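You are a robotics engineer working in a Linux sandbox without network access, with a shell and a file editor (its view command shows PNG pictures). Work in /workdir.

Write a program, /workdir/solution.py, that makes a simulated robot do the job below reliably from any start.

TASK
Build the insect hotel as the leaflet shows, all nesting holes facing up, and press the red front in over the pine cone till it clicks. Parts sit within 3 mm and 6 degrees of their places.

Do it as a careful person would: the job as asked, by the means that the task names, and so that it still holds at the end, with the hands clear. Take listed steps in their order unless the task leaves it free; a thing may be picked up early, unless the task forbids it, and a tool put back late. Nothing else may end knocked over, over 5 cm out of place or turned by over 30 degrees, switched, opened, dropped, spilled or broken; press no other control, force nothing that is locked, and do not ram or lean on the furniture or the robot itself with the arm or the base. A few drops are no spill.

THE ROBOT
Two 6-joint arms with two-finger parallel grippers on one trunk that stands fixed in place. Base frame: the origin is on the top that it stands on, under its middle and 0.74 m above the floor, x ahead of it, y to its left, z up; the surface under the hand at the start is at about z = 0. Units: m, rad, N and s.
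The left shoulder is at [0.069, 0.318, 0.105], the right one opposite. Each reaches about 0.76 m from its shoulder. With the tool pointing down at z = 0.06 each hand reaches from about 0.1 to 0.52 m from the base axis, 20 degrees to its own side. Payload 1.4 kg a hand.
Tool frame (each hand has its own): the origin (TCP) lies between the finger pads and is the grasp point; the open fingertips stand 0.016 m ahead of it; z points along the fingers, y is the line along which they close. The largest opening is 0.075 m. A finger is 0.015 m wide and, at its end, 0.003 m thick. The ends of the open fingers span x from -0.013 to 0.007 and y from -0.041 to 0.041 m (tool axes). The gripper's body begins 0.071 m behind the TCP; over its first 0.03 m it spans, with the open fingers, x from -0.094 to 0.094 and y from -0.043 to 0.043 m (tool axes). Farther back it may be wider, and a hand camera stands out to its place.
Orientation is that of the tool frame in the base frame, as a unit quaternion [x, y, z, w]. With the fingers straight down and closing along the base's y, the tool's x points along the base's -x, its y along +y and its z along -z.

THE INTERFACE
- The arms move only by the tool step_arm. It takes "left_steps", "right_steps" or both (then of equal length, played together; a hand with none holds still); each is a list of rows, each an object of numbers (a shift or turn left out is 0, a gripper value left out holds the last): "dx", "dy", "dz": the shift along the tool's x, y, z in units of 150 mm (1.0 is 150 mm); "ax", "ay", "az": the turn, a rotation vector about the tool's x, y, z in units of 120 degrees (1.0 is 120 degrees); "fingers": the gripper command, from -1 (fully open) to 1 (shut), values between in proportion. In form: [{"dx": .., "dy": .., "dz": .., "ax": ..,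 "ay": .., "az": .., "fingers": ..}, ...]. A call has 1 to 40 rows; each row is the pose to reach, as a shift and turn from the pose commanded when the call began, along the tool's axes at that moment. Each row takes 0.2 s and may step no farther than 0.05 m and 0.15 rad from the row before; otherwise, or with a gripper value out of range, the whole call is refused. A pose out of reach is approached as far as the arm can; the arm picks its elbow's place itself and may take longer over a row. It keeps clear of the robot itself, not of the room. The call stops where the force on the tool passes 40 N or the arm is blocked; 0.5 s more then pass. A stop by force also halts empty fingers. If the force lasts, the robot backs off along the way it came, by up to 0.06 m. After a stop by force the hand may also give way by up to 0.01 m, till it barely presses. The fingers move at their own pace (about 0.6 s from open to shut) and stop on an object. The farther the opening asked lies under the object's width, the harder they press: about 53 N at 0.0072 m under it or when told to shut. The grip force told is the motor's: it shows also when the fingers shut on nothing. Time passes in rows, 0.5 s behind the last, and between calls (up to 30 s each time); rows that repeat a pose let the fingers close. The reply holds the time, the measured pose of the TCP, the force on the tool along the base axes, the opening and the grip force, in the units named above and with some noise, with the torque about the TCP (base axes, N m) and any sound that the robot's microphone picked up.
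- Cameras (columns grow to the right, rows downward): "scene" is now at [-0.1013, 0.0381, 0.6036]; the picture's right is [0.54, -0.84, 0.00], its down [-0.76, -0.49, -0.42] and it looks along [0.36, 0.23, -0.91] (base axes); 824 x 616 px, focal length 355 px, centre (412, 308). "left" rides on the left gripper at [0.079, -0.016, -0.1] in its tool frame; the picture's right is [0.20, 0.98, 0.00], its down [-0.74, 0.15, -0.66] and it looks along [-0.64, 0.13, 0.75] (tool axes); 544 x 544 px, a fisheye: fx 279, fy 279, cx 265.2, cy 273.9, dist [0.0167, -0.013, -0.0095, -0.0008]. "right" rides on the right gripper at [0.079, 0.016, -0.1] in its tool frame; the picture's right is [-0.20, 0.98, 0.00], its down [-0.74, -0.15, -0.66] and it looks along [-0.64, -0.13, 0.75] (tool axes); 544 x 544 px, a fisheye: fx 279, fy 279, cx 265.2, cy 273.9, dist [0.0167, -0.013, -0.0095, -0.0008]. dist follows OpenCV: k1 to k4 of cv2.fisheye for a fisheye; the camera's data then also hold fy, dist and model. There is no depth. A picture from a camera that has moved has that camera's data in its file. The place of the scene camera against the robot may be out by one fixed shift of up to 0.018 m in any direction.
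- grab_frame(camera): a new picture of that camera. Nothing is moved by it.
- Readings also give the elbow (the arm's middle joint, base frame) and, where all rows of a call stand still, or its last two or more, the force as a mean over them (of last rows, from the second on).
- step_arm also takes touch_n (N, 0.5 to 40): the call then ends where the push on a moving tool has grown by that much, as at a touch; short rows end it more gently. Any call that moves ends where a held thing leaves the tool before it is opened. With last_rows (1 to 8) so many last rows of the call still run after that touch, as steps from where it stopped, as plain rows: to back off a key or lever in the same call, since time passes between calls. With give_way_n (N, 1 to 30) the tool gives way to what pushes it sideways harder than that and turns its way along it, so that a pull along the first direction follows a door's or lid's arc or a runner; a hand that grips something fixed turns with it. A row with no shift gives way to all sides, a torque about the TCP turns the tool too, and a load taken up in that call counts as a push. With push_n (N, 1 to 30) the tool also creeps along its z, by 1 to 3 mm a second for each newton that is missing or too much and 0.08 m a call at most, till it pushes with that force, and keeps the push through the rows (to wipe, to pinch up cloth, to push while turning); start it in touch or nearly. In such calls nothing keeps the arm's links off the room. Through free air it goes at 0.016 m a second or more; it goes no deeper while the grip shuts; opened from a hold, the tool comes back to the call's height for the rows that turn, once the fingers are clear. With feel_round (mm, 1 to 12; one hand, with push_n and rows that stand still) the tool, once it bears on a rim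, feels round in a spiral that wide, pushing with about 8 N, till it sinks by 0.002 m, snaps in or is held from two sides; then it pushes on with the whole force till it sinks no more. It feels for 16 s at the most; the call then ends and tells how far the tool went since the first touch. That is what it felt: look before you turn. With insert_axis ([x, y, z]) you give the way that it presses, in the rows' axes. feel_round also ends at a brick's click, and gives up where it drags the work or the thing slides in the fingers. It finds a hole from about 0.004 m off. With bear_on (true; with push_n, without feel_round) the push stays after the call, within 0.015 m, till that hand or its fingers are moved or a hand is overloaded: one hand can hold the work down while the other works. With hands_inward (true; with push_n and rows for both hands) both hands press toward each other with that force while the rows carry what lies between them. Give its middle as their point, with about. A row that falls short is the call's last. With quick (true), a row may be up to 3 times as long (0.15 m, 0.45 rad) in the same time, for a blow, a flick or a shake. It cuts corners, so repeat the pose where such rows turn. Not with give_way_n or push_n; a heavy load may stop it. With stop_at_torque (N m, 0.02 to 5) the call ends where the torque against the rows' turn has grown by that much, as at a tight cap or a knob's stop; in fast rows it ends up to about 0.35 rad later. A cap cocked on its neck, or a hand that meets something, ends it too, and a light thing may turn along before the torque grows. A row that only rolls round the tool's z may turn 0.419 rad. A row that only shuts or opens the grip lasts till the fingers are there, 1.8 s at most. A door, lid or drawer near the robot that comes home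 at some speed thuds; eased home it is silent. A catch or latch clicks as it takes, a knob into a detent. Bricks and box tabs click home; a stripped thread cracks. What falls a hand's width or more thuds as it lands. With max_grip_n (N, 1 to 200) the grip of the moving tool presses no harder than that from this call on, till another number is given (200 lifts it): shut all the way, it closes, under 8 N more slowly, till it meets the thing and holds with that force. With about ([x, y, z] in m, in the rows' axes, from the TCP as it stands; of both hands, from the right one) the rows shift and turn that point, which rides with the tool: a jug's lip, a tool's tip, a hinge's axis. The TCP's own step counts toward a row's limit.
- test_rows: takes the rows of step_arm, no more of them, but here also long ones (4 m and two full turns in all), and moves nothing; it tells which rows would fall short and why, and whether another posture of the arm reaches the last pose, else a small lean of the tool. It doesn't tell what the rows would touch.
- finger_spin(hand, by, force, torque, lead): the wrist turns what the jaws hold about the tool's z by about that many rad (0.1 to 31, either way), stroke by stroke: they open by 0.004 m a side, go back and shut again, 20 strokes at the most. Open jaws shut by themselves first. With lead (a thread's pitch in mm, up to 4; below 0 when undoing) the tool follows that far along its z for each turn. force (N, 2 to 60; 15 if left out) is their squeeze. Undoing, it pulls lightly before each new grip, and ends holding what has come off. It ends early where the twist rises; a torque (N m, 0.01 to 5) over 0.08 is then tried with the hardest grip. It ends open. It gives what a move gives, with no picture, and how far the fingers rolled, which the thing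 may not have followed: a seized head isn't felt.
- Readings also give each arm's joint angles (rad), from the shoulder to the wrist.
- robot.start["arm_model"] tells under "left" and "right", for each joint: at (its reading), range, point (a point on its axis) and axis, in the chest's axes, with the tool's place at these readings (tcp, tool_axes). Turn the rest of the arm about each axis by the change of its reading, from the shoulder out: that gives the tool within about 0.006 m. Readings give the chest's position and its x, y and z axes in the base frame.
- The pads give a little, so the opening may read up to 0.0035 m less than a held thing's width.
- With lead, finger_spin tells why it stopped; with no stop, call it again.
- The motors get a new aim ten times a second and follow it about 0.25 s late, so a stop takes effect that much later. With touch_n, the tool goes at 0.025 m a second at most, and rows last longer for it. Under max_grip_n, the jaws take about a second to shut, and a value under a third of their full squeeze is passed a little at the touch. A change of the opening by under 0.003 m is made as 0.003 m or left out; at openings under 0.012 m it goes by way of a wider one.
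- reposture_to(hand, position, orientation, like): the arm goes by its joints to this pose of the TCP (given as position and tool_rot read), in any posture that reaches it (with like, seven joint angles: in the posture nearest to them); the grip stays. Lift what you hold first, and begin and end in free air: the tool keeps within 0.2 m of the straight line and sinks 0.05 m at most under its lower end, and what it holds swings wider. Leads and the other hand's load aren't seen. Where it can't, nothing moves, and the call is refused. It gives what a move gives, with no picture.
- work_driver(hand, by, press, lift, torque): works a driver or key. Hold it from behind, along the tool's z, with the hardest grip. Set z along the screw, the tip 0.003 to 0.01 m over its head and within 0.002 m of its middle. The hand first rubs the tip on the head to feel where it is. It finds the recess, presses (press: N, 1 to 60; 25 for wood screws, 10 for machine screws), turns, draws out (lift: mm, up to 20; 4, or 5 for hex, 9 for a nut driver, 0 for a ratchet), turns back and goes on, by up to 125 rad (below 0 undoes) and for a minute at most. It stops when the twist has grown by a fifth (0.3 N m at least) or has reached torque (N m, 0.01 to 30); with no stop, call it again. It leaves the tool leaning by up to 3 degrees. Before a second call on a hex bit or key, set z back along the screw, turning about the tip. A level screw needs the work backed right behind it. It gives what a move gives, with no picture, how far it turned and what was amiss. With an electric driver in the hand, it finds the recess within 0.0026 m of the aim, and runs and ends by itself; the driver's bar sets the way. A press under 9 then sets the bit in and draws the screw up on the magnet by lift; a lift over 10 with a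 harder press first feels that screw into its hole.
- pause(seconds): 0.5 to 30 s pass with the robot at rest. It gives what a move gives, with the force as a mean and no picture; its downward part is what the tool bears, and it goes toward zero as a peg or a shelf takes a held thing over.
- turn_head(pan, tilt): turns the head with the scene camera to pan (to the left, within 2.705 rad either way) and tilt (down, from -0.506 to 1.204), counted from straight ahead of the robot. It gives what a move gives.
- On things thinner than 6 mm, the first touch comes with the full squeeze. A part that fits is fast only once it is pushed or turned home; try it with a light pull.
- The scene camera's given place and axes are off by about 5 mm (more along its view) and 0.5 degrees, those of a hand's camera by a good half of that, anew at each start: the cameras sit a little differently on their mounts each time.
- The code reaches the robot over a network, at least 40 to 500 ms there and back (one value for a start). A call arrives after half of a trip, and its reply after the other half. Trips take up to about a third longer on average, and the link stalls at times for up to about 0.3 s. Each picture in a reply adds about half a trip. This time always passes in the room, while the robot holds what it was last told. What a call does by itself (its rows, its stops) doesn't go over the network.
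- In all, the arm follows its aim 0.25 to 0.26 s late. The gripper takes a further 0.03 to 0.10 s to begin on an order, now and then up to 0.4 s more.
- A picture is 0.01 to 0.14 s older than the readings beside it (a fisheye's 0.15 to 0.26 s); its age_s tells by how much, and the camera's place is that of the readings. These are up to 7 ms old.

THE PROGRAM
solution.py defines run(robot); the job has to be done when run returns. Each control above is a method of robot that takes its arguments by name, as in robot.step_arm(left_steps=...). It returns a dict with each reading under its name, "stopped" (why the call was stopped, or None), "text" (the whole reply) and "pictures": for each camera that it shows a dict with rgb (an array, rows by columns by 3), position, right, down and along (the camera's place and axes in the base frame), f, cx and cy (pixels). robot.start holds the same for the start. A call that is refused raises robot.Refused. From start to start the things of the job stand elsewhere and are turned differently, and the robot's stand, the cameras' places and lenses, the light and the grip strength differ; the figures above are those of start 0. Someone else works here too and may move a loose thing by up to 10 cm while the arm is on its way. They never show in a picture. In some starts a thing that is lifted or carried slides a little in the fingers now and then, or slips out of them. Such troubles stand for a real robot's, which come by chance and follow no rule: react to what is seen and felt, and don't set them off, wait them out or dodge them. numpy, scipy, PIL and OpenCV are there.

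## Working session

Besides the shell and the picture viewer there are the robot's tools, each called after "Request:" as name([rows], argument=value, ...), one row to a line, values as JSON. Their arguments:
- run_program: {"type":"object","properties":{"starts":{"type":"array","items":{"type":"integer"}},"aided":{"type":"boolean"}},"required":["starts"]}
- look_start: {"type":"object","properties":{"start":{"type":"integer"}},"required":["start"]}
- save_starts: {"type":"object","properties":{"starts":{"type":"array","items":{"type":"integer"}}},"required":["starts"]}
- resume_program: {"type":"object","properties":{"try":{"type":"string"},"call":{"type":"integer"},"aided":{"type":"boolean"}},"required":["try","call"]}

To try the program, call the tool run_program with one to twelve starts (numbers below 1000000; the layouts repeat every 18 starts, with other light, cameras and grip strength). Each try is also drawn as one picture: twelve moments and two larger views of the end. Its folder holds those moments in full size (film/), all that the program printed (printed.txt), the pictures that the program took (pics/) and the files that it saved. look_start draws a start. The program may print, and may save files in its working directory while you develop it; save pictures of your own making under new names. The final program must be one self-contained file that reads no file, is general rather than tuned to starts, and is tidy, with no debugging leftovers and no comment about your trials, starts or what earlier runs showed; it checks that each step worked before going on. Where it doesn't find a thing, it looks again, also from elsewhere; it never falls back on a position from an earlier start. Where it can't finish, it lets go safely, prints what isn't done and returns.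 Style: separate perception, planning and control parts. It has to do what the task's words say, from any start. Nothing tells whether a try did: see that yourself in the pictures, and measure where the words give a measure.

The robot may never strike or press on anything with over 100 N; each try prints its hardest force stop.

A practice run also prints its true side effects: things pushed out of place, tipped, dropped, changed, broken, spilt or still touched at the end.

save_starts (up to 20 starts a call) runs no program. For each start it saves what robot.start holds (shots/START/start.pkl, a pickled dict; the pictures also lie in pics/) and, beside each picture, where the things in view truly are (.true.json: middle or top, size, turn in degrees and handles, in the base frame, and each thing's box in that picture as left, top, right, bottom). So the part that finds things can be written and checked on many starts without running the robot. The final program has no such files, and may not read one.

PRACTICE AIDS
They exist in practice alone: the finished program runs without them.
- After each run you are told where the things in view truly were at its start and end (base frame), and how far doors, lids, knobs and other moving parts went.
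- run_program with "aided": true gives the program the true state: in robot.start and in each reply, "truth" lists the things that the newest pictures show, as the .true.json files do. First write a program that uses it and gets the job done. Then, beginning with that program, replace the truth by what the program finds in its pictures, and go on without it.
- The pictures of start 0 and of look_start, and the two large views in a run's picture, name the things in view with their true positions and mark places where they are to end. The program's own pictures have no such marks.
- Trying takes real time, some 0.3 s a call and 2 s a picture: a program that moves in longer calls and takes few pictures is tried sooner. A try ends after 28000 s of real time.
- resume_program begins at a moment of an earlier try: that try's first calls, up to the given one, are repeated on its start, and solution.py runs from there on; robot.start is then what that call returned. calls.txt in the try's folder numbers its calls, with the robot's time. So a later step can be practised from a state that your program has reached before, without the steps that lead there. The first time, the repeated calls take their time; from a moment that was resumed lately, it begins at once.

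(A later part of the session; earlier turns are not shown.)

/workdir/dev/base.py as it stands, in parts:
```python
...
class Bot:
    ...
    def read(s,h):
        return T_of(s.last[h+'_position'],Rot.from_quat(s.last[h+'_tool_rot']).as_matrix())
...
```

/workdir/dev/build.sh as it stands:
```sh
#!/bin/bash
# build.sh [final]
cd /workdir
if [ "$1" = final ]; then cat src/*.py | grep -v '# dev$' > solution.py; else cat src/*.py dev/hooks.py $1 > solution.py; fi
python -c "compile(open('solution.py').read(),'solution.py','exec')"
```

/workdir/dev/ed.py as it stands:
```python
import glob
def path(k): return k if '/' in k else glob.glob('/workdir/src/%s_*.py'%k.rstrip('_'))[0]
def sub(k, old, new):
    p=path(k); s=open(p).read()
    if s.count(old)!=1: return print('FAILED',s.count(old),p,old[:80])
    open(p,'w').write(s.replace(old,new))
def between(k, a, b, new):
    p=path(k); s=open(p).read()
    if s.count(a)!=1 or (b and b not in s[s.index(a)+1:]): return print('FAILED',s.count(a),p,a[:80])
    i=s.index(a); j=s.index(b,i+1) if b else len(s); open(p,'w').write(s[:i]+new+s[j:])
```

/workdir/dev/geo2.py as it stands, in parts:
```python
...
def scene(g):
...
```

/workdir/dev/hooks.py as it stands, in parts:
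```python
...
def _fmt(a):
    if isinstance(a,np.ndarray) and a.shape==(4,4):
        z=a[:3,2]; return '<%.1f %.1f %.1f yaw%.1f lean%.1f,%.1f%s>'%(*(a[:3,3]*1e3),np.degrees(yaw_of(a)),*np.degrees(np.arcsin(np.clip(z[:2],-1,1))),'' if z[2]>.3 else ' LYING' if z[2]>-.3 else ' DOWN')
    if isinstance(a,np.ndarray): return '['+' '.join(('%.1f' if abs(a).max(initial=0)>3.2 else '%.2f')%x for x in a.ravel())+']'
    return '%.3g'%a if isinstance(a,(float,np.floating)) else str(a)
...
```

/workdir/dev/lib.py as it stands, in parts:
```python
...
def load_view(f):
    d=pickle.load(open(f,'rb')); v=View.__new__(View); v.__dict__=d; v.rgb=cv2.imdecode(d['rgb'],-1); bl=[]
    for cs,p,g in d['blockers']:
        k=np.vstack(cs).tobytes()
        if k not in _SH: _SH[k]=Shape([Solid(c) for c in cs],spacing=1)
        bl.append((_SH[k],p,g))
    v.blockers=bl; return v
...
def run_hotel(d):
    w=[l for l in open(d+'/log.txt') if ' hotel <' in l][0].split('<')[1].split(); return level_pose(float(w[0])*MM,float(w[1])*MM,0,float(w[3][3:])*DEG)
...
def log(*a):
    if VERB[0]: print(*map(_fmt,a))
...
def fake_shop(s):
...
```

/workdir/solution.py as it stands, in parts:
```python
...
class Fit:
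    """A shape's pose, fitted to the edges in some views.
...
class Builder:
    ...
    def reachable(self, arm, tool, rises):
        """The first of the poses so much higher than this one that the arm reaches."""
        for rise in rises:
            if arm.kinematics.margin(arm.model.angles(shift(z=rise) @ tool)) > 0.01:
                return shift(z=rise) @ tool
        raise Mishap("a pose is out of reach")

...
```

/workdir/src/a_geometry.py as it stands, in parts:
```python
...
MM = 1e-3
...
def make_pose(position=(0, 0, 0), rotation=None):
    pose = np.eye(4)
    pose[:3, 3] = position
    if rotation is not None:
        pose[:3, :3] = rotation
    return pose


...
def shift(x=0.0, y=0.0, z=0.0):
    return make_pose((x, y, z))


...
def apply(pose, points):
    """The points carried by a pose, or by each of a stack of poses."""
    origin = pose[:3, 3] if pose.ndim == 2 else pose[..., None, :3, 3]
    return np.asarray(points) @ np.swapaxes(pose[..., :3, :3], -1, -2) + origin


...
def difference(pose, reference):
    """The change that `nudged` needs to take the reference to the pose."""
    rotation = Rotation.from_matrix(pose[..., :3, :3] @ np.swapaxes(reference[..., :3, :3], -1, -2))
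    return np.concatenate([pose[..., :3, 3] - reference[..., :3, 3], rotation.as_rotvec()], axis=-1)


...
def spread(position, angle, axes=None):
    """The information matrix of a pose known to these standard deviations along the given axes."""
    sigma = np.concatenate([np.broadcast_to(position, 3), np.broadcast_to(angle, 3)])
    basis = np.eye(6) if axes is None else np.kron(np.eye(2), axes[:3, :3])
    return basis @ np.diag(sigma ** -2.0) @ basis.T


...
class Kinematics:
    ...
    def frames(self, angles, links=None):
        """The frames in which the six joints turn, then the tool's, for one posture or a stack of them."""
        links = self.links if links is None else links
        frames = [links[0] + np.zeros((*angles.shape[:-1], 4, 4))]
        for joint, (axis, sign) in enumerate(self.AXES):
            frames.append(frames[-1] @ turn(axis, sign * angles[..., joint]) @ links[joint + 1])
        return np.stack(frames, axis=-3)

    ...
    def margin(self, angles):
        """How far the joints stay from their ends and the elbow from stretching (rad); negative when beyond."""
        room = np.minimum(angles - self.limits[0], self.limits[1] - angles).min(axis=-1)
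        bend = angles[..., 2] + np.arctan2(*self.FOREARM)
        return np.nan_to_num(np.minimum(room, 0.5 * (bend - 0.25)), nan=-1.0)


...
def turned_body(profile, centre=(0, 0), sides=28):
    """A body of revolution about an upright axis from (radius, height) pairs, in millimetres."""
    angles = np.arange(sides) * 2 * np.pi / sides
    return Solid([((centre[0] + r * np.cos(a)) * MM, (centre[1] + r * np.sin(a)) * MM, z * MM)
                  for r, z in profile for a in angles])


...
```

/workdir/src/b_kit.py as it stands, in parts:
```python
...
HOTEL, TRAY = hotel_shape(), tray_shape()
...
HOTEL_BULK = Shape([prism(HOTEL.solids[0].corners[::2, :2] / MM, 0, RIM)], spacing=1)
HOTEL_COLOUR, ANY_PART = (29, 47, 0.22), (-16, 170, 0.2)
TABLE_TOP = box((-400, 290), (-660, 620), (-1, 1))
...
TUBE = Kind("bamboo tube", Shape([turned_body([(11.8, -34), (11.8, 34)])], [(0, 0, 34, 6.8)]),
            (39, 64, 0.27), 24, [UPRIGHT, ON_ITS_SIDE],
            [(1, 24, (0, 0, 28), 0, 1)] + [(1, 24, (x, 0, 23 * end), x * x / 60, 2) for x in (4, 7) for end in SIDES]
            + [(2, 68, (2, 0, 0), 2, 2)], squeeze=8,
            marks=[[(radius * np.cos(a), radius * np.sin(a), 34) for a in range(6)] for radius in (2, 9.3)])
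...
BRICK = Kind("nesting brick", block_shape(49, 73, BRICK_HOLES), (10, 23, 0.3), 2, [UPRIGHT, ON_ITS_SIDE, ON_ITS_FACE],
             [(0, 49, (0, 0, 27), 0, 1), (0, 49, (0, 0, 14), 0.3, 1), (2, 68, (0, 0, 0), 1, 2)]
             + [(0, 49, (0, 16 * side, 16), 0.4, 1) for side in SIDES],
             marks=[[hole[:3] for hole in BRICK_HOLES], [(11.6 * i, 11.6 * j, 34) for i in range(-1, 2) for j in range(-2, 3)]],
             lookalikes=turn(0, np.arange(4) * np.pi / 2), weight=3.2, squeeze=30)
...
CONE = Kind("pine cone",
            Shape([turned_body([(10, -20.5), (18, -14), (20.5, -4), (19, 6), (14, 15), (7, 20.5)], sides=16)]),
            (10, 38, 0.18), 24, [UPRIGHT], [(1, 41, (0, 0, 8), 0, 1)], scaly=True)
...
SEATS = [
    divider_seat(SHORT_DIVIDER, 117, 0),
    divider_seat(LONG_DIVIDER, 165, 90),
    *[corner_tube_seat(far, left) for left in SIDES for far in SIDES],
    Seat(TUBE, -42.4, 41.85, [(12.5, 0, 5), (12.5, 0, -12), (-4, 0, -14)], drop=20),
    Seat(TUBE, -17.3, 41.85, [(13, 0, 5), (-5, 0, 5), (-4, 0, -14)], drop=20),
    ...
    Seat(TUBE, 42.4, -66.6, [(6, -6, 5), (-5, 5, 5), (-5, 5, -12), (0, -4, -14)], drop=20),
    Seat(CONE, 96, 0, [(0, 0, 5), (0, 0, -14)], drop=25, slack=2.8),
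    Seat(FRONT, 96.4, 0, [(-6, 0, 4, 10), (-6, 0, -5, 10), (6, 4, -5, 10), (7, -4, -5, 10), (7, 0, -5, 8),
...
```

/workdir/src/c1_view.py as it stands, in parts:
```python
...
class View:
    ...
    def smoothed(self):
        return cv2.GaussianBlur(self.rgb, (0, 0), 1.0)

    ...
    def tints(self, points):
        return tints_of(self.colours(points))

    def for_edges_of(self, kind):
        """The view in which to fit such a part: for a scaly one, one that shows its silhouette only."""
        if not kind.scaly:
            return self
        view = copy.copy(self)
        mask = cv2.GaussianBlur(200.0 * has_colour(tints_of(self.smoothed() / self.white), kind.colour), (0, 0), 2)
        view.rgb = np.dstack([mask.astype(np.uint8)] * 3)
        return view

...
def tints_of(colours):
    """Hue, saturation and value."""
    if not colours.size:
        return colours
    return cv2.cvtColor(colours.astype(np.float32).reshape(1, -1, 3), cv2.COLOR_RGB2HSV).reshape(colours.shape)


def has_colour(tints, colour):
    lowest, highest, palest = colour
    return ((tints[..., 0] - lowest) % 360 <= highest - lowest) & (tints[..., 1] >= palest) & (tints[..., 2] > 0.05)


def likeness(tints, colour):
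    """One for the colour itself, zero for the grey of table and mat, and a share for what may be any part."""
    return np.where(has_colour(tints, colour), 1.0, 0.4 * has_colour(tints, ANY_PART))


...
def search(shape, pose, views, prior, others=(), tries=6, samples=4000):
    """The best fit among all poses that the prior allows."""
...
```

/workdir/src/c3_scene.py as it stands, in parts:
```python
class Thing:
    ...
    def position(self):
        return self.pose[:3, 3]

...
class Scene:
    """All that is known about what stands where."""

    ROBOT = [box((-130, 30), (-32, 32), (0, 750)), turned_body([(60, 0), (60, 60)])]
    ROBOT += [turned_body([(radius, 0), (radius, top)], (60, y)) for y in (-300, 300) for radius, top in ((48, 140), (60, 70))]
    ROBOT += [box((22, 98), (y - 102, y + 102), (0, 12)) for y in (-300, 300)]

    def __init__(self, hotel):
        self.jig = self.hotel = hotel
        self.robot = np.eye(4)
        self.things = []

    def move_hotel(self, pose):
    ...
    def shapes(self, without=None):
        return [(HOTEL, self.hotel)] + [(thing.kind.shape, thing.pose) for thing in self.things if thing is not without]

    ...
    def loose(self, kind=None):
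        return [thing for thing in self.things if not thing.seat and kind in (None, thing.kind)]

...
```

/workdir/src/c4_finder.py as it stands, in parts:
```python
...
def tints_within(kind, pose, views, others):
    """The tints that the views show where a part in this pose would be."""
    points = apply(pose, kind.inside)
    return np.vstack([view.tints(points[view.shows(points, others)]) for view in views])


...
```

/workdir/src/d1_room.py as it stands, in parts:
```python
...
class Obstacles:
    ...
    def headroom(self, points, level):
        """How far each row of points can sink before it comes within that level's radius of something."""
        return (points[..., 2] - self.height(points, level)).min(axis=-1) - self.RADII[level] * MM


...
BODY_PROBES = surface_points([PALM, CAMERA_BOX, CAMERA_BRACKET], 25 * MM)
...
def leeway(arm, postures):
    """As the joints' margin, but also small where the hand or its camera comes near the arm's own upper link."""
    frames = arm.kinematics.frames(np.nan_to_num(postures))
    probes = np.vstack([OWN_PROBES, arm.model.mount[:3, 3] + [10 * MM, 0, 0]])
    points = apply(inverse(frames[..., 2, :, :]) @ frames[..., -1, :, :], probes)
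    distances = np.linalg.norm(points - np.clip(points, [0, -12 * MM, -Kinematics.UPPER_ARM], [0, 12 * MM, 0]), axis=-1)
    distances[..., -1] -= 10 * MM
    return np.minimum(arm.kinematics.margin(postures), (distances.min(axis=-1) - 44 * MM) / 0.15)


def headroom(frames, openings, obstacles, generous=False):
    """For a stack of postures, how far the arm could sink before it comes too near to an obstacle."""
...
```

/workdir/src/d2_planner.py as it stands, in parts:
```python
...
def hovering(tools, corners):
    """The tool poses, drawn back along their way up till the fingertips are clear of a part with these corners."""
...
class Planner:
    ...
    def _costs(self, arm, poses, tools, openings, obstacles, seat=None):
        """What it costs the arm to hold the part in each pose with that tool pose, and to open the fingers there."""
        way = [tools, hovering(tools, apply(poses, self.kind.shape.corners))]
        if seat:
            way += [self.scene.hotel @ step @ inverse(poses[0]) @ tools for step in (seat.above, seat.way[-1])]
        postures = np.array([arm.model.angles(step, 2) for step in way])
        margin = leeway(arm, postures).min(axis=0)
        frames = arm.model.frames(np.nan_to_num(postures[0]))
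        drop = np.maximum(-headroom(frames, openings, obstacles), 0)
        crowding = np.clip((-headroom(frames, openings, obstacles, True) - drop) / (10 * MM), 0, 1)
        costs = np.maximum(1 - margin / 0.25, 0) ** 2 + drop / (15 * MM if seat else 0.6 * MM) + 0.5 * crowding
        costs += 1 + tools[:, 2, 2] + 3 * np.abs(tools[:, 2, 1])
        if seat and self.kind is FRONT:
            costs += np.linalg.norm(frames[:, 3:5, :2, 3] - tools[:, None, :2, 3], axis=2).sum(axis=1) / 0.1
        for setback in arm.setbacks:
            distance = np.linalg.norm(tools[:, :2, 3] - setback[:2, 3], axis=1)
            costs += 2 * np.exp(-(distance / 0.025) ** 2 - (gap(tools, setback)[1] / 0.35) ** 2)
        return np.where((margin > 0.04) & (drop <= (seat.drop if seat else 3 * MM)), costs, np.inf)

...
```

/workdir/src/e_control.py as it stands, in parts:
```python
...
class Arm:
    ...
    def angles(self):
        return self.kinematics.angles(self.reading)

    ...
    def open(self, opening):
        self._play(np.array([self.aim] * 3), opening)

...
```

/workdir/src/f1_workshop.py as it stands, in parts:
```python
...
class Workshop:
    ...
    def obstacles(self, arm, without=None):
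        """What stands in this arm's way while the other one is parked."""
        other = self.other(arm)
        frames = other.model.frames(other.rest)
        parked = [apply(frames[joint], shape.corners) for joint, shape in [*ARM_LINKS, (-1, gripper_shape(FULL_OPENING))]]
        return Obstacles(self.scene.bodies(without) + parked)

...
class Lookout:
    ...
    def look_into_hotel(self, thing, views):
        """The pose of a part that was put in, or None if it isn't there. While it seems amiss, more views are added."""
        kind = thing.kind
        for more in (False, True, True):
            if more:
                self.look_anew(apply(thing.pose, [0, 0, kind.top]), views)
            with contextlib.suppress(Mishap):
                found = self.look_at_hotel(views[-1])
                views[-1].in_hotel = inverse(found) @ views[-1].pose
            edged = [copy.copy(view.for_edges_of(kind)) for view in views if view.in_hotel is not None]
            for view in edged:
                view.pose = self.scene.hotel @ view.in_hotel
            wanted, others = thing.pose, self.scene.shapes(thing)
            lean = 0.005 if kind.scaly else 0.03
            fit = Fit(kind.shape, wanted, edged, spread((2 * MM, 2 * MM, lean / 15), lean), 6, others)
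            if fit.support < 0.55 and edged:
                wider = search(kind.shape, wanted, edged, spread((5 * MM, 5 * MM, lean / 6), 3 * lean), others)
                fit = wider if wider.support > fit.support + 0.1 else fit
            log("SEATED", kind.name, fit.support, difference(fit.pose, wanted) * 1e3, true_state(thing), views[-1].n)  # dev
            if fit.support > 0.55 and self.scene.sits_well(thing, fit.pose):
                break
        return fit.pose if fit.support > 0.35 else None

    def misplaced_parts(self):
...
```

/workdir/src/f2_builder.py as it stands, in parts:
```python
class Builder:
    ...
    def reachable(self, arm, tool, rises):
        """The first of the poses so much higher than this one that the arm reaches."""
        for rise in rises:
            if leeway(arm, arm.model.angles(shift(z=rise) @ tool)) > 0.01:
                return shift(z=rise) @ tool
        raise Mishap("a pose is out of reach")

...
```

View /workdir/view/a.png

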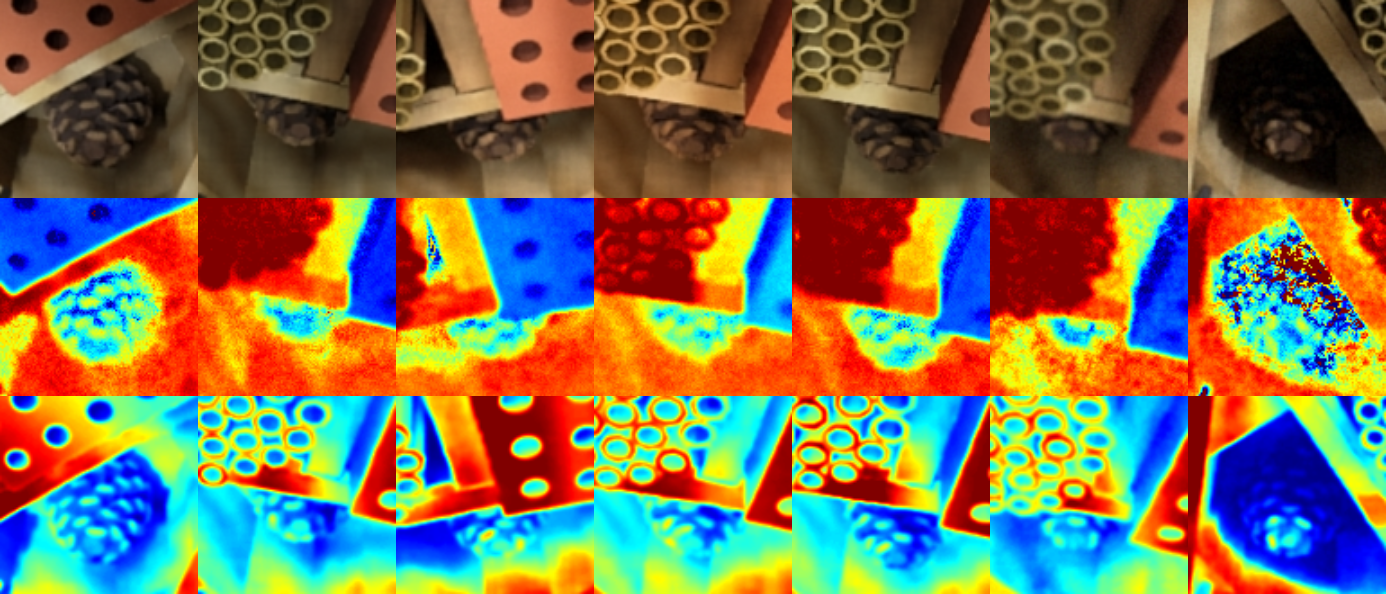

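```bash
cd /workdir && cat > /tmp/e3.py <<'EOF'
exec(open('/workdir/dev/ed.py').read())
sub('c1','''        mask = cv2.GaussianBlur(200.0 * has_colour(tints_of(self.smoothed() / self.white), kind.colour), (0, 0), 2)
''','''        tints = tints_of(cv2.GaussianBlur(self.rgb / self.white, (0, 0), 1.5))
        mask = cv2.GaussianBlur(200.0 * (has_colour(tints, SCALES_COLOUR) & (tints[..., 2] < 0.6)), (0, 0), 2)
''')
sub('b','HOTEL_COLOUR, ANY_PART = (29, 47, 0.22), (-16, 170, 0.2)','HOTEL_COLOUR, SCALES_COLOUR, ANY_PART = (29, 47, 0.22), (-5, 30, 0.18), (-16, 170, 0.2)')
EOF
python3 /tmp/e3.py; cat > dev/cone3.py <<'EOF'
exec(open('/workdir/dev/lib.py').read())
import re
for f in sorted(glob.glob('/workdir/runs/015_start*/log.txt')):
    L=open(f).read().split('\n'); d=os.path.dirname(f); o=''
    for i,l in enumerate(L):
        if 'closely pine' in l and len(o)<60:
            v=load_view(d+'/views/%03d.pkl'%int(l.split()[-1])); P=make_pose(np.array(list(map(float,l.split('<')[1].split()[:3])))*MM)
            F=Fit(CONE.shape,P,[v.for_edges_of(CONE)],spread((3*MM,3*MM,MM),.01),6); o+=' table %.2f (was %s) %s'%(F.support,l.split('> ')[1].split()[0],difference(F.pose,P)[:3]*1e3)
        if 'SEATED pine' in l:
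            v=load_view(d+'/views/%03d.pkl'%int(l.split()[-1])); J=run_hotel(d); H=search(HOTEL,J,[v],spread(6*MM,.03)).pose
            others=[(HOTEL,H)]+[(s.kind.shape,H@s.pose) for s in SEATS[:15]]; P=H@SEATS[15].pose; e=[v.for_edges_of(CONE)]
            F=Fit(CONE.shape,P,e,spread((2*MM,2*MM,.3*MM),.005),6,others); G=search(CONE.shape,P,e,spread((5*MM,5*MM,.8*MM),.015),others)
            o+='\n    seated %.2f %d %s | %.2f %s true %s hotel moved %s'%(F.support,F.count,difference(F.pose,P)[:3]*1e3,G.support,difference(G.pose,P)[:3]*1e3,re.search(r'believed \[([^\]]*)\]',l)[1],difference(H,J)[:2]*1e3)
    print(d[-2:],o)
EOF
python3 dev/cone3.py
```

```text
18  table 0.70 (was 0.715) [ 0.1  -0.59  0.69]
    seated 0.56 54 [ 4.52 -1.8   0.11] | 0.57 [ 4.81 -2.06 -0.03] true 4.2 -5.6 0.5 hotel moved [-0.26  1.13]
23  table 0.56 (was 0.563) [-0.08 -0.11  0.12]
    seated 0.04 38 [ 0.31 -0.96  0.  ] | 0.50 [-7.48  2.84 -0.17] true -7.4 0.6 0.5 hotel moved [1.32 0.01]
24  table 0.55 (was 0.593) [-0.31 -0.08  0.03] table 0.60 (was 0.644) [ 0.13  0.06 -0.48]
    seated 0.73 38 [-1.25 -0.97 -0.05] | 0.73 [-1.16 -1.05 -0.15] true -0.21 0.15 0.50 hotel moved [-1.16 -0.51]
26  table 0.58 (was 0.603) [-0.03 -1.33 -0.78]
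    seated 0.52 33 [-2.64  1.52 -0.06] | 0.55 [-2.44  1.67  0.01] true -0.20 1.33 0.50 hotel moved [-1.05 -0.19]
27  table 0.53 (was 0.566) [0.04 0.47 0.37]
28  table 0.48 (was 0.592) [ 0.14 -0.31 -0.42]
    seated 0.55 39 [3.47 5.02 0.12] | 0.51 [3.48 5.06 0.1 ] true 6.3 4.4 0.5 hotel moved [-0.63 -0.43]
29  table 0.55 (was 0.605) [-0.22  0.72  0.4 ]
    seated 0.57 17 [-3.2  -3.28 -0.14] | 0.61 [-3.26 -3.42 -0.21] true 0.85 -1.30 0.50 hotel moved [0.27 3.83]
30  table 0.76 (was 0.725) [-0.3   0.76  1.28]
    seated 0.23 59 [-1.04 -1.12 -0.06] | 0.23 [ 5.59 -8.32 -0.02] true 0.44 2.90 0.50 hotel moved [0.58 0.66]
35  table 0.60 (was 0.632) [-0.73  0.18 -0.56]
```

```bash
cd /workdir && cat > /tmp/e3.py <<'EOF'
exec(open('/workdir/dev/ed.py').read())
sub('c1','''        mask = cv2.GaussianBlur(200.0 * (has_colour(tints, SCALES_COLOUR) & (tints[..., 2] < 0.6)), (0, 0), 2)
''','''        unlike_wood = has_colour(tints, SCALES_COLOUR) & (tints[..., 2] < 0.6)
        mask = cv2.GaussianBlur(120.0 * has_colour(tints, kind.colour) + 120.0 * unlike_wood, (0, 0), 2)
''')
sub('b','drop=25, slack=2.8','drop=25, slack=3.5')
sub('f1','''        return fit.pose if fit.support > 0.35 else None
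''','''        if fit.support > 0.35:
            return fit.pose
        is_in_shadow = kind.scaly and edged and np.mean([0, *tints_within(kind, wanted, edged, others)[:, 2] > 0.8]) > 0.3
        return wanted if is_in_shadow else None
''')
EOF
python3 /tmp/e3.py; python3 dev/cone3.py | cut -c1-110
```

```text
Traceback (most recent call last):
  File "/workdir/dev/cone3.py", line 1, in <module>
    exec(open('/workdir/dev/lib.py').read())
    ~~~~^^^^^^^^^^^^^^^^^^^^^^^^^^^^^^^^^^^^
  File "<string>", line 3, in <module>
  File "/workdir/src/f1_workshop.py", line 277
    is_in_shadow = kind.scaly and edged and np.mean([0, *tints_within(kind, wanted, edged, others)[:, 2] > 0.8]) > 0.3
                                                                                                         ^
SyntaxError: invalid syntax
```

```bash
cd /workdir && cat > /tmp/e3.py <<'EOF'
exec(open('/workdir/dev/ed.py').read())
sub('c1','''        unlike_wood = has_colour(tints, SCALES_COLOUR) & (tints[..., 2] < 0.6)
''','')
sub('c1','120.0 * unlike_wood','120.0 * looks_scaly(tints)')
sub('c1','''def likeness(''','''def looks_scaly(tints):
    """Tells the cone from the wood around it."""
    return has_colour(tints, SCALES_COLOUR) & (tints[..., 2] < 0.6)


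def likeness(''')
sub('f1','''        is_in_shadow = kind.scaly and edged and np.mean([0, *tints_within(kind, wanted, edged, others)[:, 2] > 0.8]) > 0.3
''','''        is_in_shadow = kind.scaly and placed and looks_scaly(tints_within(kind, wanted, placed, others)).sum() > 4
''')
sub('f1','''            edged = [copy.copy(view.for_edges_of(kind)) for view in views if view.in_hotel is not None]
            for view in edged:
                view.pose = self.scene.hotel @ view.in_hotel
            wanted, others = thing.pose, self.scene.shapes(thing)
''','''            placed = [copy.copy(view) for view in views if view.in_hotel is not None]
            for view in placed:
                view.pose = self.scene.hotel @ view.in_hotel
            edged, wanted, others = [view.for_edges_of(kind) for view in placed], thing.pose, self.scene.shapes(thing)
''')
EOF
python3 /tmp/e3.py; python3 dev/cone3.py | cut -c1-110; (python3 dev/mock.py 5 > /tmp/m5.txt 2>&1 &) ; timeout 500 python3 dev/plan.py 0 1 2 3 4 5 6 7 8 2>&1 | cut -c1-260
```

```text
18  table 0.70 (was 0.715) [ 0.12 -0.54  0.6 ]
    seated 0.52 54 [ 4.51 -1.81  0.1 ] | 0.53 [ 4.8  -2.09 -0.07] true 4.2 -5.6 0.5 hotel moved [-0.26  1.13]
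23  table 0.57 (was 0.563) [-0.1  -0.12  0.12]
    seated 0.14 40 [-0.37 -4.35 -0.03] | 0.47 [-7.43  2.79 -0.2 ] true -7.4 0.6 0.5 hotel moved [1.32 0.01]
24  table 0.57 (was 0.593) [-0.34  0.01  0.09] table 0.65 (was 0.644) [-0.17  0.03  0.05]
    seated 0.68 38 [-1.3  -1.06 -0.04] | 0.69 [-1.25 -1.14 -0.13] true -0.21 0.15 0.50 hotel moved [-1.16 -0.5
26  table 0.63 (was 0.603) [ 0.04 -1.12 -0.67]
    seated 0.50 33 [-2.58  1.56 -0.06] | 0.53 [-2.38  1.7   0.01] true -0.20 1.33 0.50 hotel moved [-1.05 -0.1
27  table 0.54 (was 0.566) [-0.02  0.56  0.51]
28  table 0.54 (was 0.592) [ 0.15 -0.44 -0.43]
    seated 0.52 39 [3.41 5.01 0.12] | 0.49 [3.47 5.04 0.13] true 6.3 4.4 0.5 hotel moved [-0.63 -0.43]
29  table 0.60 (was 0.605) [-0.42  0.75  0.52]
    seated 0.56 17 [-3.24 -3.23 -0.14] | 0.58 [-3.23 -3.39 -0.2 ] true 0.85 -1.30 0.50 hotel moved [0.27 3.83]
30  table 0.77 (was 0.725) [-0.29  0.7   1.18]
    seated 0.25 59 [-0.97 -1.07 -0.06] | 0.29 [ 3.33 -6.34  0.08] true 0.44 2.90 0.50 hotel moved [0.58 0.66]
35  table 0.65 (was 0.632) [-0.43  0.13  0.04]
0 20s div:L10 div:L20 tub:L9 tub:L10 tub:L21 tub:L11 tub:L11 tub:L21 blo:L10 blo:L20 blo:L1 bri:L10 bun:L0 tub:L0 tub:L20_L30/60 con:L10 fro:L10 boa:L20 boa:R10>L20
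1 26s div:L10 div:L10 tub:L10 tub:L10 tub:L11 tub:L11 tub:L10 tub:L20/70 blo:L1 blo:L10 blo:L0 bri:L30 bun:L0 tub:L33/60 tub:L30_R30/60 con:L10 fro:L10 boa:L30 boa:R10>L20
2 15s div:R10 div:R10 tub:L10 tub:L19 tub:L11 tub:L21 tub:L21 tub:L11 blo:R10 blo:R10 blo:L10 bri:R14 bun:L10 tub:L21 tub:R40 con:L30 fro:L20 boa:R0>L20 boa:R10>R20
3 15s div:R10 div:R10 tub:L9 tub:L19 tub:L9 tub:L21 tub:R19 tub:L11 blo:R10 blo:R10 blo:R10 bri:R30 bun:L10 tub:L19 tub:L30 con:L30 fro:L20 boa:R0>L20 boa:R10>R20
4 21s div:L20 div:R10 tub:L10 tub:L10 tub:L11 tub:L11 tub:L21 tub:L11 blo:L6 blo:R19 blo:L20 bri:R2>L0 bun:L10 tub:L21 tub:L10_R20/70 con:L10 fro:L20 boa:L60 boa:R10>R30
5 28s div:R10 div:R10 tub:L10 tub:L21 tub:L11 tub:L21 tub:L20 tub:L20/70 blo:R10 blo:R10 blo:R10_R50/40 bri:R40w_R40/50 bun:L10 tub:L20/70 tub:L25_L30/60 con:L30 fro:L20 boa:R0>L20 boa:R10>R20
6 28s div:R0 div:R1 tub:R10 tub:R10 tub:R21 tub:R30 tub:L30 tub:L31 blo:R1 blo:R0 blo:R1 bri:R11 bun:R20 tub:R0_R30/60 tub:L0_R20/70 con:R30 fro:L0>R20 boa:R30 boa:R10>R20
7 25s div:L10 div:L10 tub:L10 tub:L10 tub:L11 tub:L11 tub:L10 tub:L10 blo:L1 blo:L10 blo:L9 bri:L8 bun:L0 tub:L10_R20/70 tub:L30_R30/60 con:L10 fro:L10 boa:L30 boa:R10>L20
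8 19s div:L20 div:R10 tub:L10 tub:L10 tub:L10 tub:L9 tub:L20 tub:L11 blo:L10 blo:R20 blo:R20 bri:L30 bun:L10 tub:L20 tub:L5w_R30/60 con:L10 fro:L21 boa:L60 boa:R10>R30
```

```bash
cd /workdir && timeout 500 python3 dev/plan.py 9 10 11 12 13 14 15 16 17 2>&1 | grep -i "none\|aside\|^ \|Error" | cut -c1-260; cat /tmp/m5.txt | tail; grep "MISHAP\|GIVEN\|MISPL\|end cpu\|Error" /tmp/mock/m_start5/log.txt | head -20; cat dev/mis.sh dev/seg.sh
```

```text
    nesting brick <145.6 -258.5 23.7 yaw-169.3 lean-78.5,11.4 LYING> 0
12 27s div:L20 div:R10 tub:L9 tub:L11 tub:L10 tub:L11 tub:L21 tub:L9 blo:L10 blo:R20 blo:L18 bri:NONE bun:L10 tub:L25/70 tub:L10_R20/70 con:L10 fro:L20 boa:L60 boa:R10>R30
    bamboo tube <152.0 304.5 34.2 yaw11.1 lean0.1,0.1> 0
       left q [-0.   -0.34  0.8  -0.28 -0.01  0.07] m 0.25 0.13 h 20.2 body 20.2 <152.5 304.5 70.3 yaw176.1 lean-10.1,0.6 DOWN>
       right q [ 1.32  0.68 -0.09 -1.6  -0.38 -0.23] m 0.50 0.46 h -6.1 body -6.1 <154.8 290.4 60.4 yaw-79.1 lean-9.6,58.1 DOWN>
17 22s div:R10 div:R10 tub:L10 tub:L21 tub:L11 tub:L20 tub:L21 tub:L12 blo:R10 blo:R9 blo:R20 bri:R0>L10 bun:L10 tub:L20 tub:NONE con:L30 fro:L20 boa:R0>L20 boa:R10>R20
Not sure that it sits in its place: a bamboo tube.
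mock 5 calls 541 cpu 133 bad [(8, 3), (11, 4), (12, 3), (13, 5)] mishaps 0 hits 5
 539  131 MISPLACED bamboo tube
 541  131 end cpu 133 MB 520
#!/bin/bash
# mis.sh RUN : mishaps of all starts of a run
for d in /workdir/runs/$(printf %03d $1)_start*; do echo "== ${d##*start} $(tail -1 $d/log.txt)"; grep "MISHAP\|GIVEN\|  ! \|Error\|forget\|NOT DONE" $d/log.txt | sed 's/^ *\([0-9]*\) *[0-9]* */\1 /' | cut -c1-${W:-100} | uniq -f1 -c | sed 's/^ *1 //; s/^ *\([0-9]*\) \([0-9]\)/\1x \2/' | head -${N:-14}; done
#!/bin/bash
# seg.sh RUN START FROM TO
awk -v a=$3 -v b=$4 '$1>=a && $1<=b' /workdir/runs/$(printf %03d $1)_start$2/log.txt | grep -v "examined\|  marks\|bearings\|  thing\| mount \| plan \|${X:-zzzz}" | sed 's/^ *\([0-9]*\) *[0-9]* */\1 /; s/\(\.[0-9]\)[0-9]\( \|\]\)/\1\2/g; s/TRUE-believed/T/; s/ \[\]//' | cut -c1-${W:-140}
```

```bash
cd /workdir && grep -n "LEG nesting\|  ! \|MISHAP" runs/015_start30/log.txt | cut -c1-260; cat > /tmp/q.py <<'EOF'
exec(open('/workdir/dev/lib.py').read())
for s,k in ((12,BRICK),(17,TUBE)):
    shop=fake_shop(s); th=min(shop.scene.loose(k),key=lambda t:t.position[0])
    tools=(th.pose@k.symmetries[:,None]@k.grasps).reshape(-1,4,4); W=np.tile(k.widths,len(k.symmetries))
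    ok=(tools[:,2,2]<-.3)&(abs(tools[:,2,1])<.55); tools=tools[ok]; W=W[ok]
    for arm in shop.arms:
        q=arm.model.angles(tools); q2=arm.model.angles(hovering(tools,th.corners)); m=np.minimum(arm.kinematics.margin(q),arm.kinematics.margin(q2)); l=leeway(arm,q); l2=leeway(arm,q2)
        ob=shop.obstacles(arm,th); F=arm.model.frames(np.nan_to_num(q)); h=headroom(F,np.minimum(W+.008,.075),ob); hb=ob.headroom(apply(tools,BODY_PROBES),2)
        sco=np.minimum(np.minimum(l,l2)-.04,h*10)
        for i in np.argsort(-sco)[:3]: print(s,arm.hand,'q',q[i],'m %.2f lee %.2f %.2f h %.1f body %.1f'%(m[i],l[i],l2[i],h[i]*1e3,hb[i]*1e3),_fmt(tools[i]))
EOF
python3 /tmp/q.py; cat dev/keep.py | cut -c1-240
```

```text
156: 124  440 MISHAP a part isn't where it was
317: 287  854 LEG nesting brick right <150.4 -265.4 24.7 yaw128.7 lean-79.2,10.8 LYING> grasp <151.0 -262.4 32.2 yaw-100.4 lean-5.9,-28.7 DOWN> to <295.5 -387.5 24.5 yaw-30.0 lean60.0,-30.0 LYING>
325: 302  890 LEG nesting brick right <295.5 -387.5 24.5 yaw-30.0 lean60.0,-30.0 LYING> grasp <293.3 -391.3 31.3 yaw60.0 lean18.7,33.8 DOWN> to <293.8 -72.5 48.5 yaw-90.0 lean-90.0,0.0 LYING>
333: 316  925 LEG nesting brick left <293.8 -72.5 48.5 yaw90.0 lean-90.0,0.0 LYING> grasp <261.3 -72.5 54.4 yaw-0.0 lean50.0,-0.0 DOWN> to None
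432: 437 1250   ! left 5 heard: snap
12 left q [-1.3   0.62  0.18 -1.43  0.3  -2.78] m -0.72 lee -0.72 -0.72 h -48.2 body -10.8 <146.6 -254.2 30.4 yaw-101.0 lean-7.7,-39.1 DOWN>
12 left q [-1.3   0.62  0.18 -1.43  0.3  -2.78] m -0.72 lee -0.72 -0.72 h -48.2 body -10.8 <146.6 -254.2 30.4 yaw-101.0 lean-7.7,-39.1 DOWN>
12 left q [-1.32  0.61  0.2  -1.81  0.4   0.23] m 0.60 lee 0.64 0.60 h -77.8 body -77.8 <147.1 -251.2 26.8 yaw79.4 lean-10.2,-58.2 DOWN>
12 right q [ 1.01  0.23  0.77 -0.33  0.22 -0.29] m 0.09 lee -0.04 -0.02 h -48.2 body -10.8 <146.6 -254.2 30.4 yaw-101.0 lean-7.7,-39.1 DOWN>
12 right q [ 1.01  0.23  0.77 -0.33  0.22 -0.29] m 0.09 lee -0.04 -0.02 h -48.2 body -10.8 <146.6 -254.2 30.4 yaw-101.0 lean-7.7,-39.1 DOWN>
12 right q [ 0.97  0.04  0.84 -0.39  0.19 -0.35] m 0.13 lee -0.06 -0.01 h -50.1 body 1.8 <146.3 -255.4 31.1 yaw-101.2 lean-6.2,-29.4 DOWN>
17 left q [ 1.   -0.31  0.78 -0.32  0.09 -0.46] m 0.17 lee 0.17 0.15 h 19.3 body 19.3 <148.6 375.4 70.1 yaw-95.7 lean-0.2,-9.9 DOWN>
17 left q [ 1.07 -0.13  0.72 -0.27  0.15 -0.38] m 0.11 lee 0.20 0.11 h 31.0 body 31.0 <148.8 376.8 69.9 yaw-95.8 lean-1.2,-19.8 DOWN>
17 left q [ 0.94 -0.1   0.68 -0.26  0.1  -0.25] m 0.10 lee 0.12 0.10 h 13.0 body 19.9 <149.2 376.7 69.9 yaw-110.8 lean-6.2,-18.6 DOWN>
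17 right q [ 1.21  1.28 -0.98 -1.01 -0.84  2.41] m -0.36 lee -0.36 -0.36 h -26.2 body -20.7 <157.2 364.6 62.0 yaw130.5 lean-32.9,42.0 DOWN>
17 right q [ 1.22  1.3  -1.01 -1.   -0.84  2.42] m -0.36 lee -0.36 -0.36 h -26.2 body -20.8 <155.3 366.9 62.0 yaw130.5 lean-32.9,42.0 DOWN>
17 right q [ 1.22  1.32 -1.07 -0.97 -0.83  2.43] m -0.37 lee -0.37 -0.37 h -24.1 body -15.8 <152.7 370.0 67.0 yaw130.5 lean-32.9,42.0 DOWN>
import pickle,re,collections,sys
exec(open('/workdir/src/a_geometry.py').read())
D=[]
for s in (0,1):
    h,o=pickle.load(open(f'/workdir/runs/018_start{s}/probe.pkl','rb'))
    st=pickle.load(open(f'/workdir/shots/{s}/start.pkl','rb')); K=Kinematics(h,st)
    for q,t in o:
        m=re.search(r"\(row (\d+): ([^;]*); short by ([\d.]+) m and ([\d.]+)",t)
        if m and 'body' not in m[2]: continue
        k=int(m[1])-1 if m else len(q)
        if k==0: continue
        F=K.frames(q)
        if m:
            T=F[k,-1].copy(); d=unit(F[0,-1,:3,3]-T[:3,3]); T[:3,3]+=d*float(m[3]); B=K.frames(K.angles(T))
        D.append(dict(hand=h,F=F,k=k,B=B if m else None,short=float(m[3]) if m else None,base=K.base,q=q))
if __name__=='__main__':
    print(len(D),D[0]['base'],D[-1]['base'],np.percentile([d['short'] for d in D if d['short']],[0,5,50,95,100]))
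    img=np.full((700,1400,3),255,np.uint8)
    for d in D:
        if d['B'] is None: continue
        p=d['B'][-1,:3,3]*1e3; c=int(p[2]/160*255)
        cv2.circle(img,(int(700-p[1]),int(350-p[0])),1,(255-c,0,c),-1)
        r=np.hypot(*(p[:2]-d['base'][:2]*1e3))
        if abs(p[1])>280: cv2.circle(img,(int(2*r),int(700-2*p[2])),1,(0,0,0),-1)
        else: cv2.circle(img,(int(700+2*r),int(700-2*p[2])),1,(0,0,0),-1)
    for y in range(-600,601,100): cv2.line(img,(700-y,0),(700-y,700),(220,220,220),1)
    for x in range(0,301,100): cv2.line(img,(0,350-x),(1400,350-x),(220,220,220),1); cv2.line(img,(0,700-x),(1400,700-x),(220,220,220),1)
    cv2.imwrite('/tmp/k.png',img)
```

```bash
cd /workdir && cat > /tmp/e3.py <<'EOF'
exec(open('/workdir/dev/ed.py').read())
sub('c3','[turned_body([(radius, 0), (radius, top)], (60, y)) for y in (-300, 300) for radius, top in ((48, 140), (60, 70))]','[turned_body([(46, 0), (46, 140)], (60, y)) for y in (-300, 300)]')
sub('d1','''near the arm's own upper link."""''','''near the arm's own upper link or foot."""''')
sub('d1','''    distances[..., -1] -= 10 * MM
''','''    distances[..., -1] -= 10 * MM
    from_foot = np.linalg.norm(apply(frames[..., -1, :, :], probes)[..., :2] - arm.kinematics.base[:2], axis=-1)
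    distances = np.minimum(distances, from_foot - 14 * MM)
''')
sub('d2','''        margin = leeway(arm, postures).min(axis=0)
''','''        margin, ease = arm.kinematics.margin(postures).min(axis=0), leeway(arm, postures).min(axis=0)
''')
sub('d2','''        costs = np.maximum(1 - margin / 0.25, 0) ** 2 + drop / (15 * MM if seat else 0.6 * MM) + 0.5 * crowding
''','''        costs = np.maximum(1 - ease / 0.25, 0) ** 2 + np.maximum(0.04 - ease, 0) / 0.025
        costs += drop / (15 * MM if seat else 0.6 * MM) + 0.5 * crowding
''')
sub('d2','(margin > 0.04) & (drop','(margin > 0.04) & (ease > -0.12) & (drop')
sub('f2','if leeway(arm, arm.model.angles(shift(z=rise) @ tool)) > 0.01','if arm.kinematics.margin(arm.model.angles(shift(z=rise) @ tool)) > 0.01')
EOF
python3 /tmp/e3.py; python3 dev/plan.py 12 17 0 | cut -c1-250; python3 /tmp/q.py | grep "12 right"; grep -n "hits" dev/mock.py | cut -c1-400
```

```text
12 30s div:L20 div:R10 tub:L9 tub:L11 tub:L10 tub:L11 tub:L21 tub:L9 blo:L10 blo:R20 blo:L18 bri:R30w_R40w_R50/40 bun:L10 tub:L25/70 tub:L10_R20/70 con:L10 fro:L20 boa:L60 boa:R10>R30
17 25s div:R10 div:R10 tub:L10 tub:L21 tub:L11 tub:L20 tub:L21 tub:L12 blo:R10 blo:R9 blo:R20 bri:R0>L10 bun:L10 tub:L20 tub:L10>R20 con:L30 fro:L20 boa:R0>L20 boa:R10>R20
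0 19s div:L10 div:L20 tub:L9 tub:L20 tub:L21 tub:L11 tub:L11 tub:L21 blo:L10 blo:L20 blo:L1 bri:L10 bun:L0 tub:L0 tub:L20_L30/60 con:L10 fro:L10 boa:L20 boa:R10>L20
12 right q [ 0.97  0.04  0.84 -0.39  0.19 -0.35] m 0.13 lee -0.06 -0.01 h 1.8 body 1.8 <146.3 -255.4 31.1 yaw-101.2 lean-6.2,-29.4 DOWN>
12 right q [ 0.97  0.04  0.84 -0.39  0.19 -0.35] m 0.13 lee -0.06 -0.01 h 1.8 body 1.8 <146.3 -255.4 31.1 yaw-101.2 lean-6.2,-29.4 DOWN>
12 right q [ 0.92 -0.15  0.91 -0.43  0.14 -0.43] m 0.17 lee -0.06 -0.00 h -6.2 body -6.2 <146.1 -256.7 31.5 yaw-101.3 lean-4.4,-19.7 DOWN>
88:L=open('log.txt').read(); print('mock',S,'calls',G['_S']['calls'],'cpu %d'%time.process_time(),'bad',bad,'mishaps',L.count('MISHAP'),'hits',L.count('HIT'))
```

```bash
cd /workdir && grep HIT /tmp/mock/m_start5/log.txt | cut -c1-150; dev/build.sh && python3 -c "import ast;ast.parse(open('solution.py').read())" && cp -r src bak/src_2020
```

```text
 322   82 HIT right <186.0 -523.7 36.7 yaw-29.7 lean29.7,60.3 LYING> -2.77
 322   82 HIT right <186.0 -523.7 36.7 yaw-29.7 lean29.7,60.3 LYING> -2.77
 323   82 HIT right <186.0 -523.7 36.7 yaw-29.7 lean29.7,60.3 LYING> -4.15
 323   82 HIT right <186.0 -523.7 36.7 yaw-29.7 lean29.7,60.3 LYING> -3.18
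 323   82 HIT right <186.0 -523.7 36.7 yaw-29.7 lean29.7,60.3 LYING> -2.21
```

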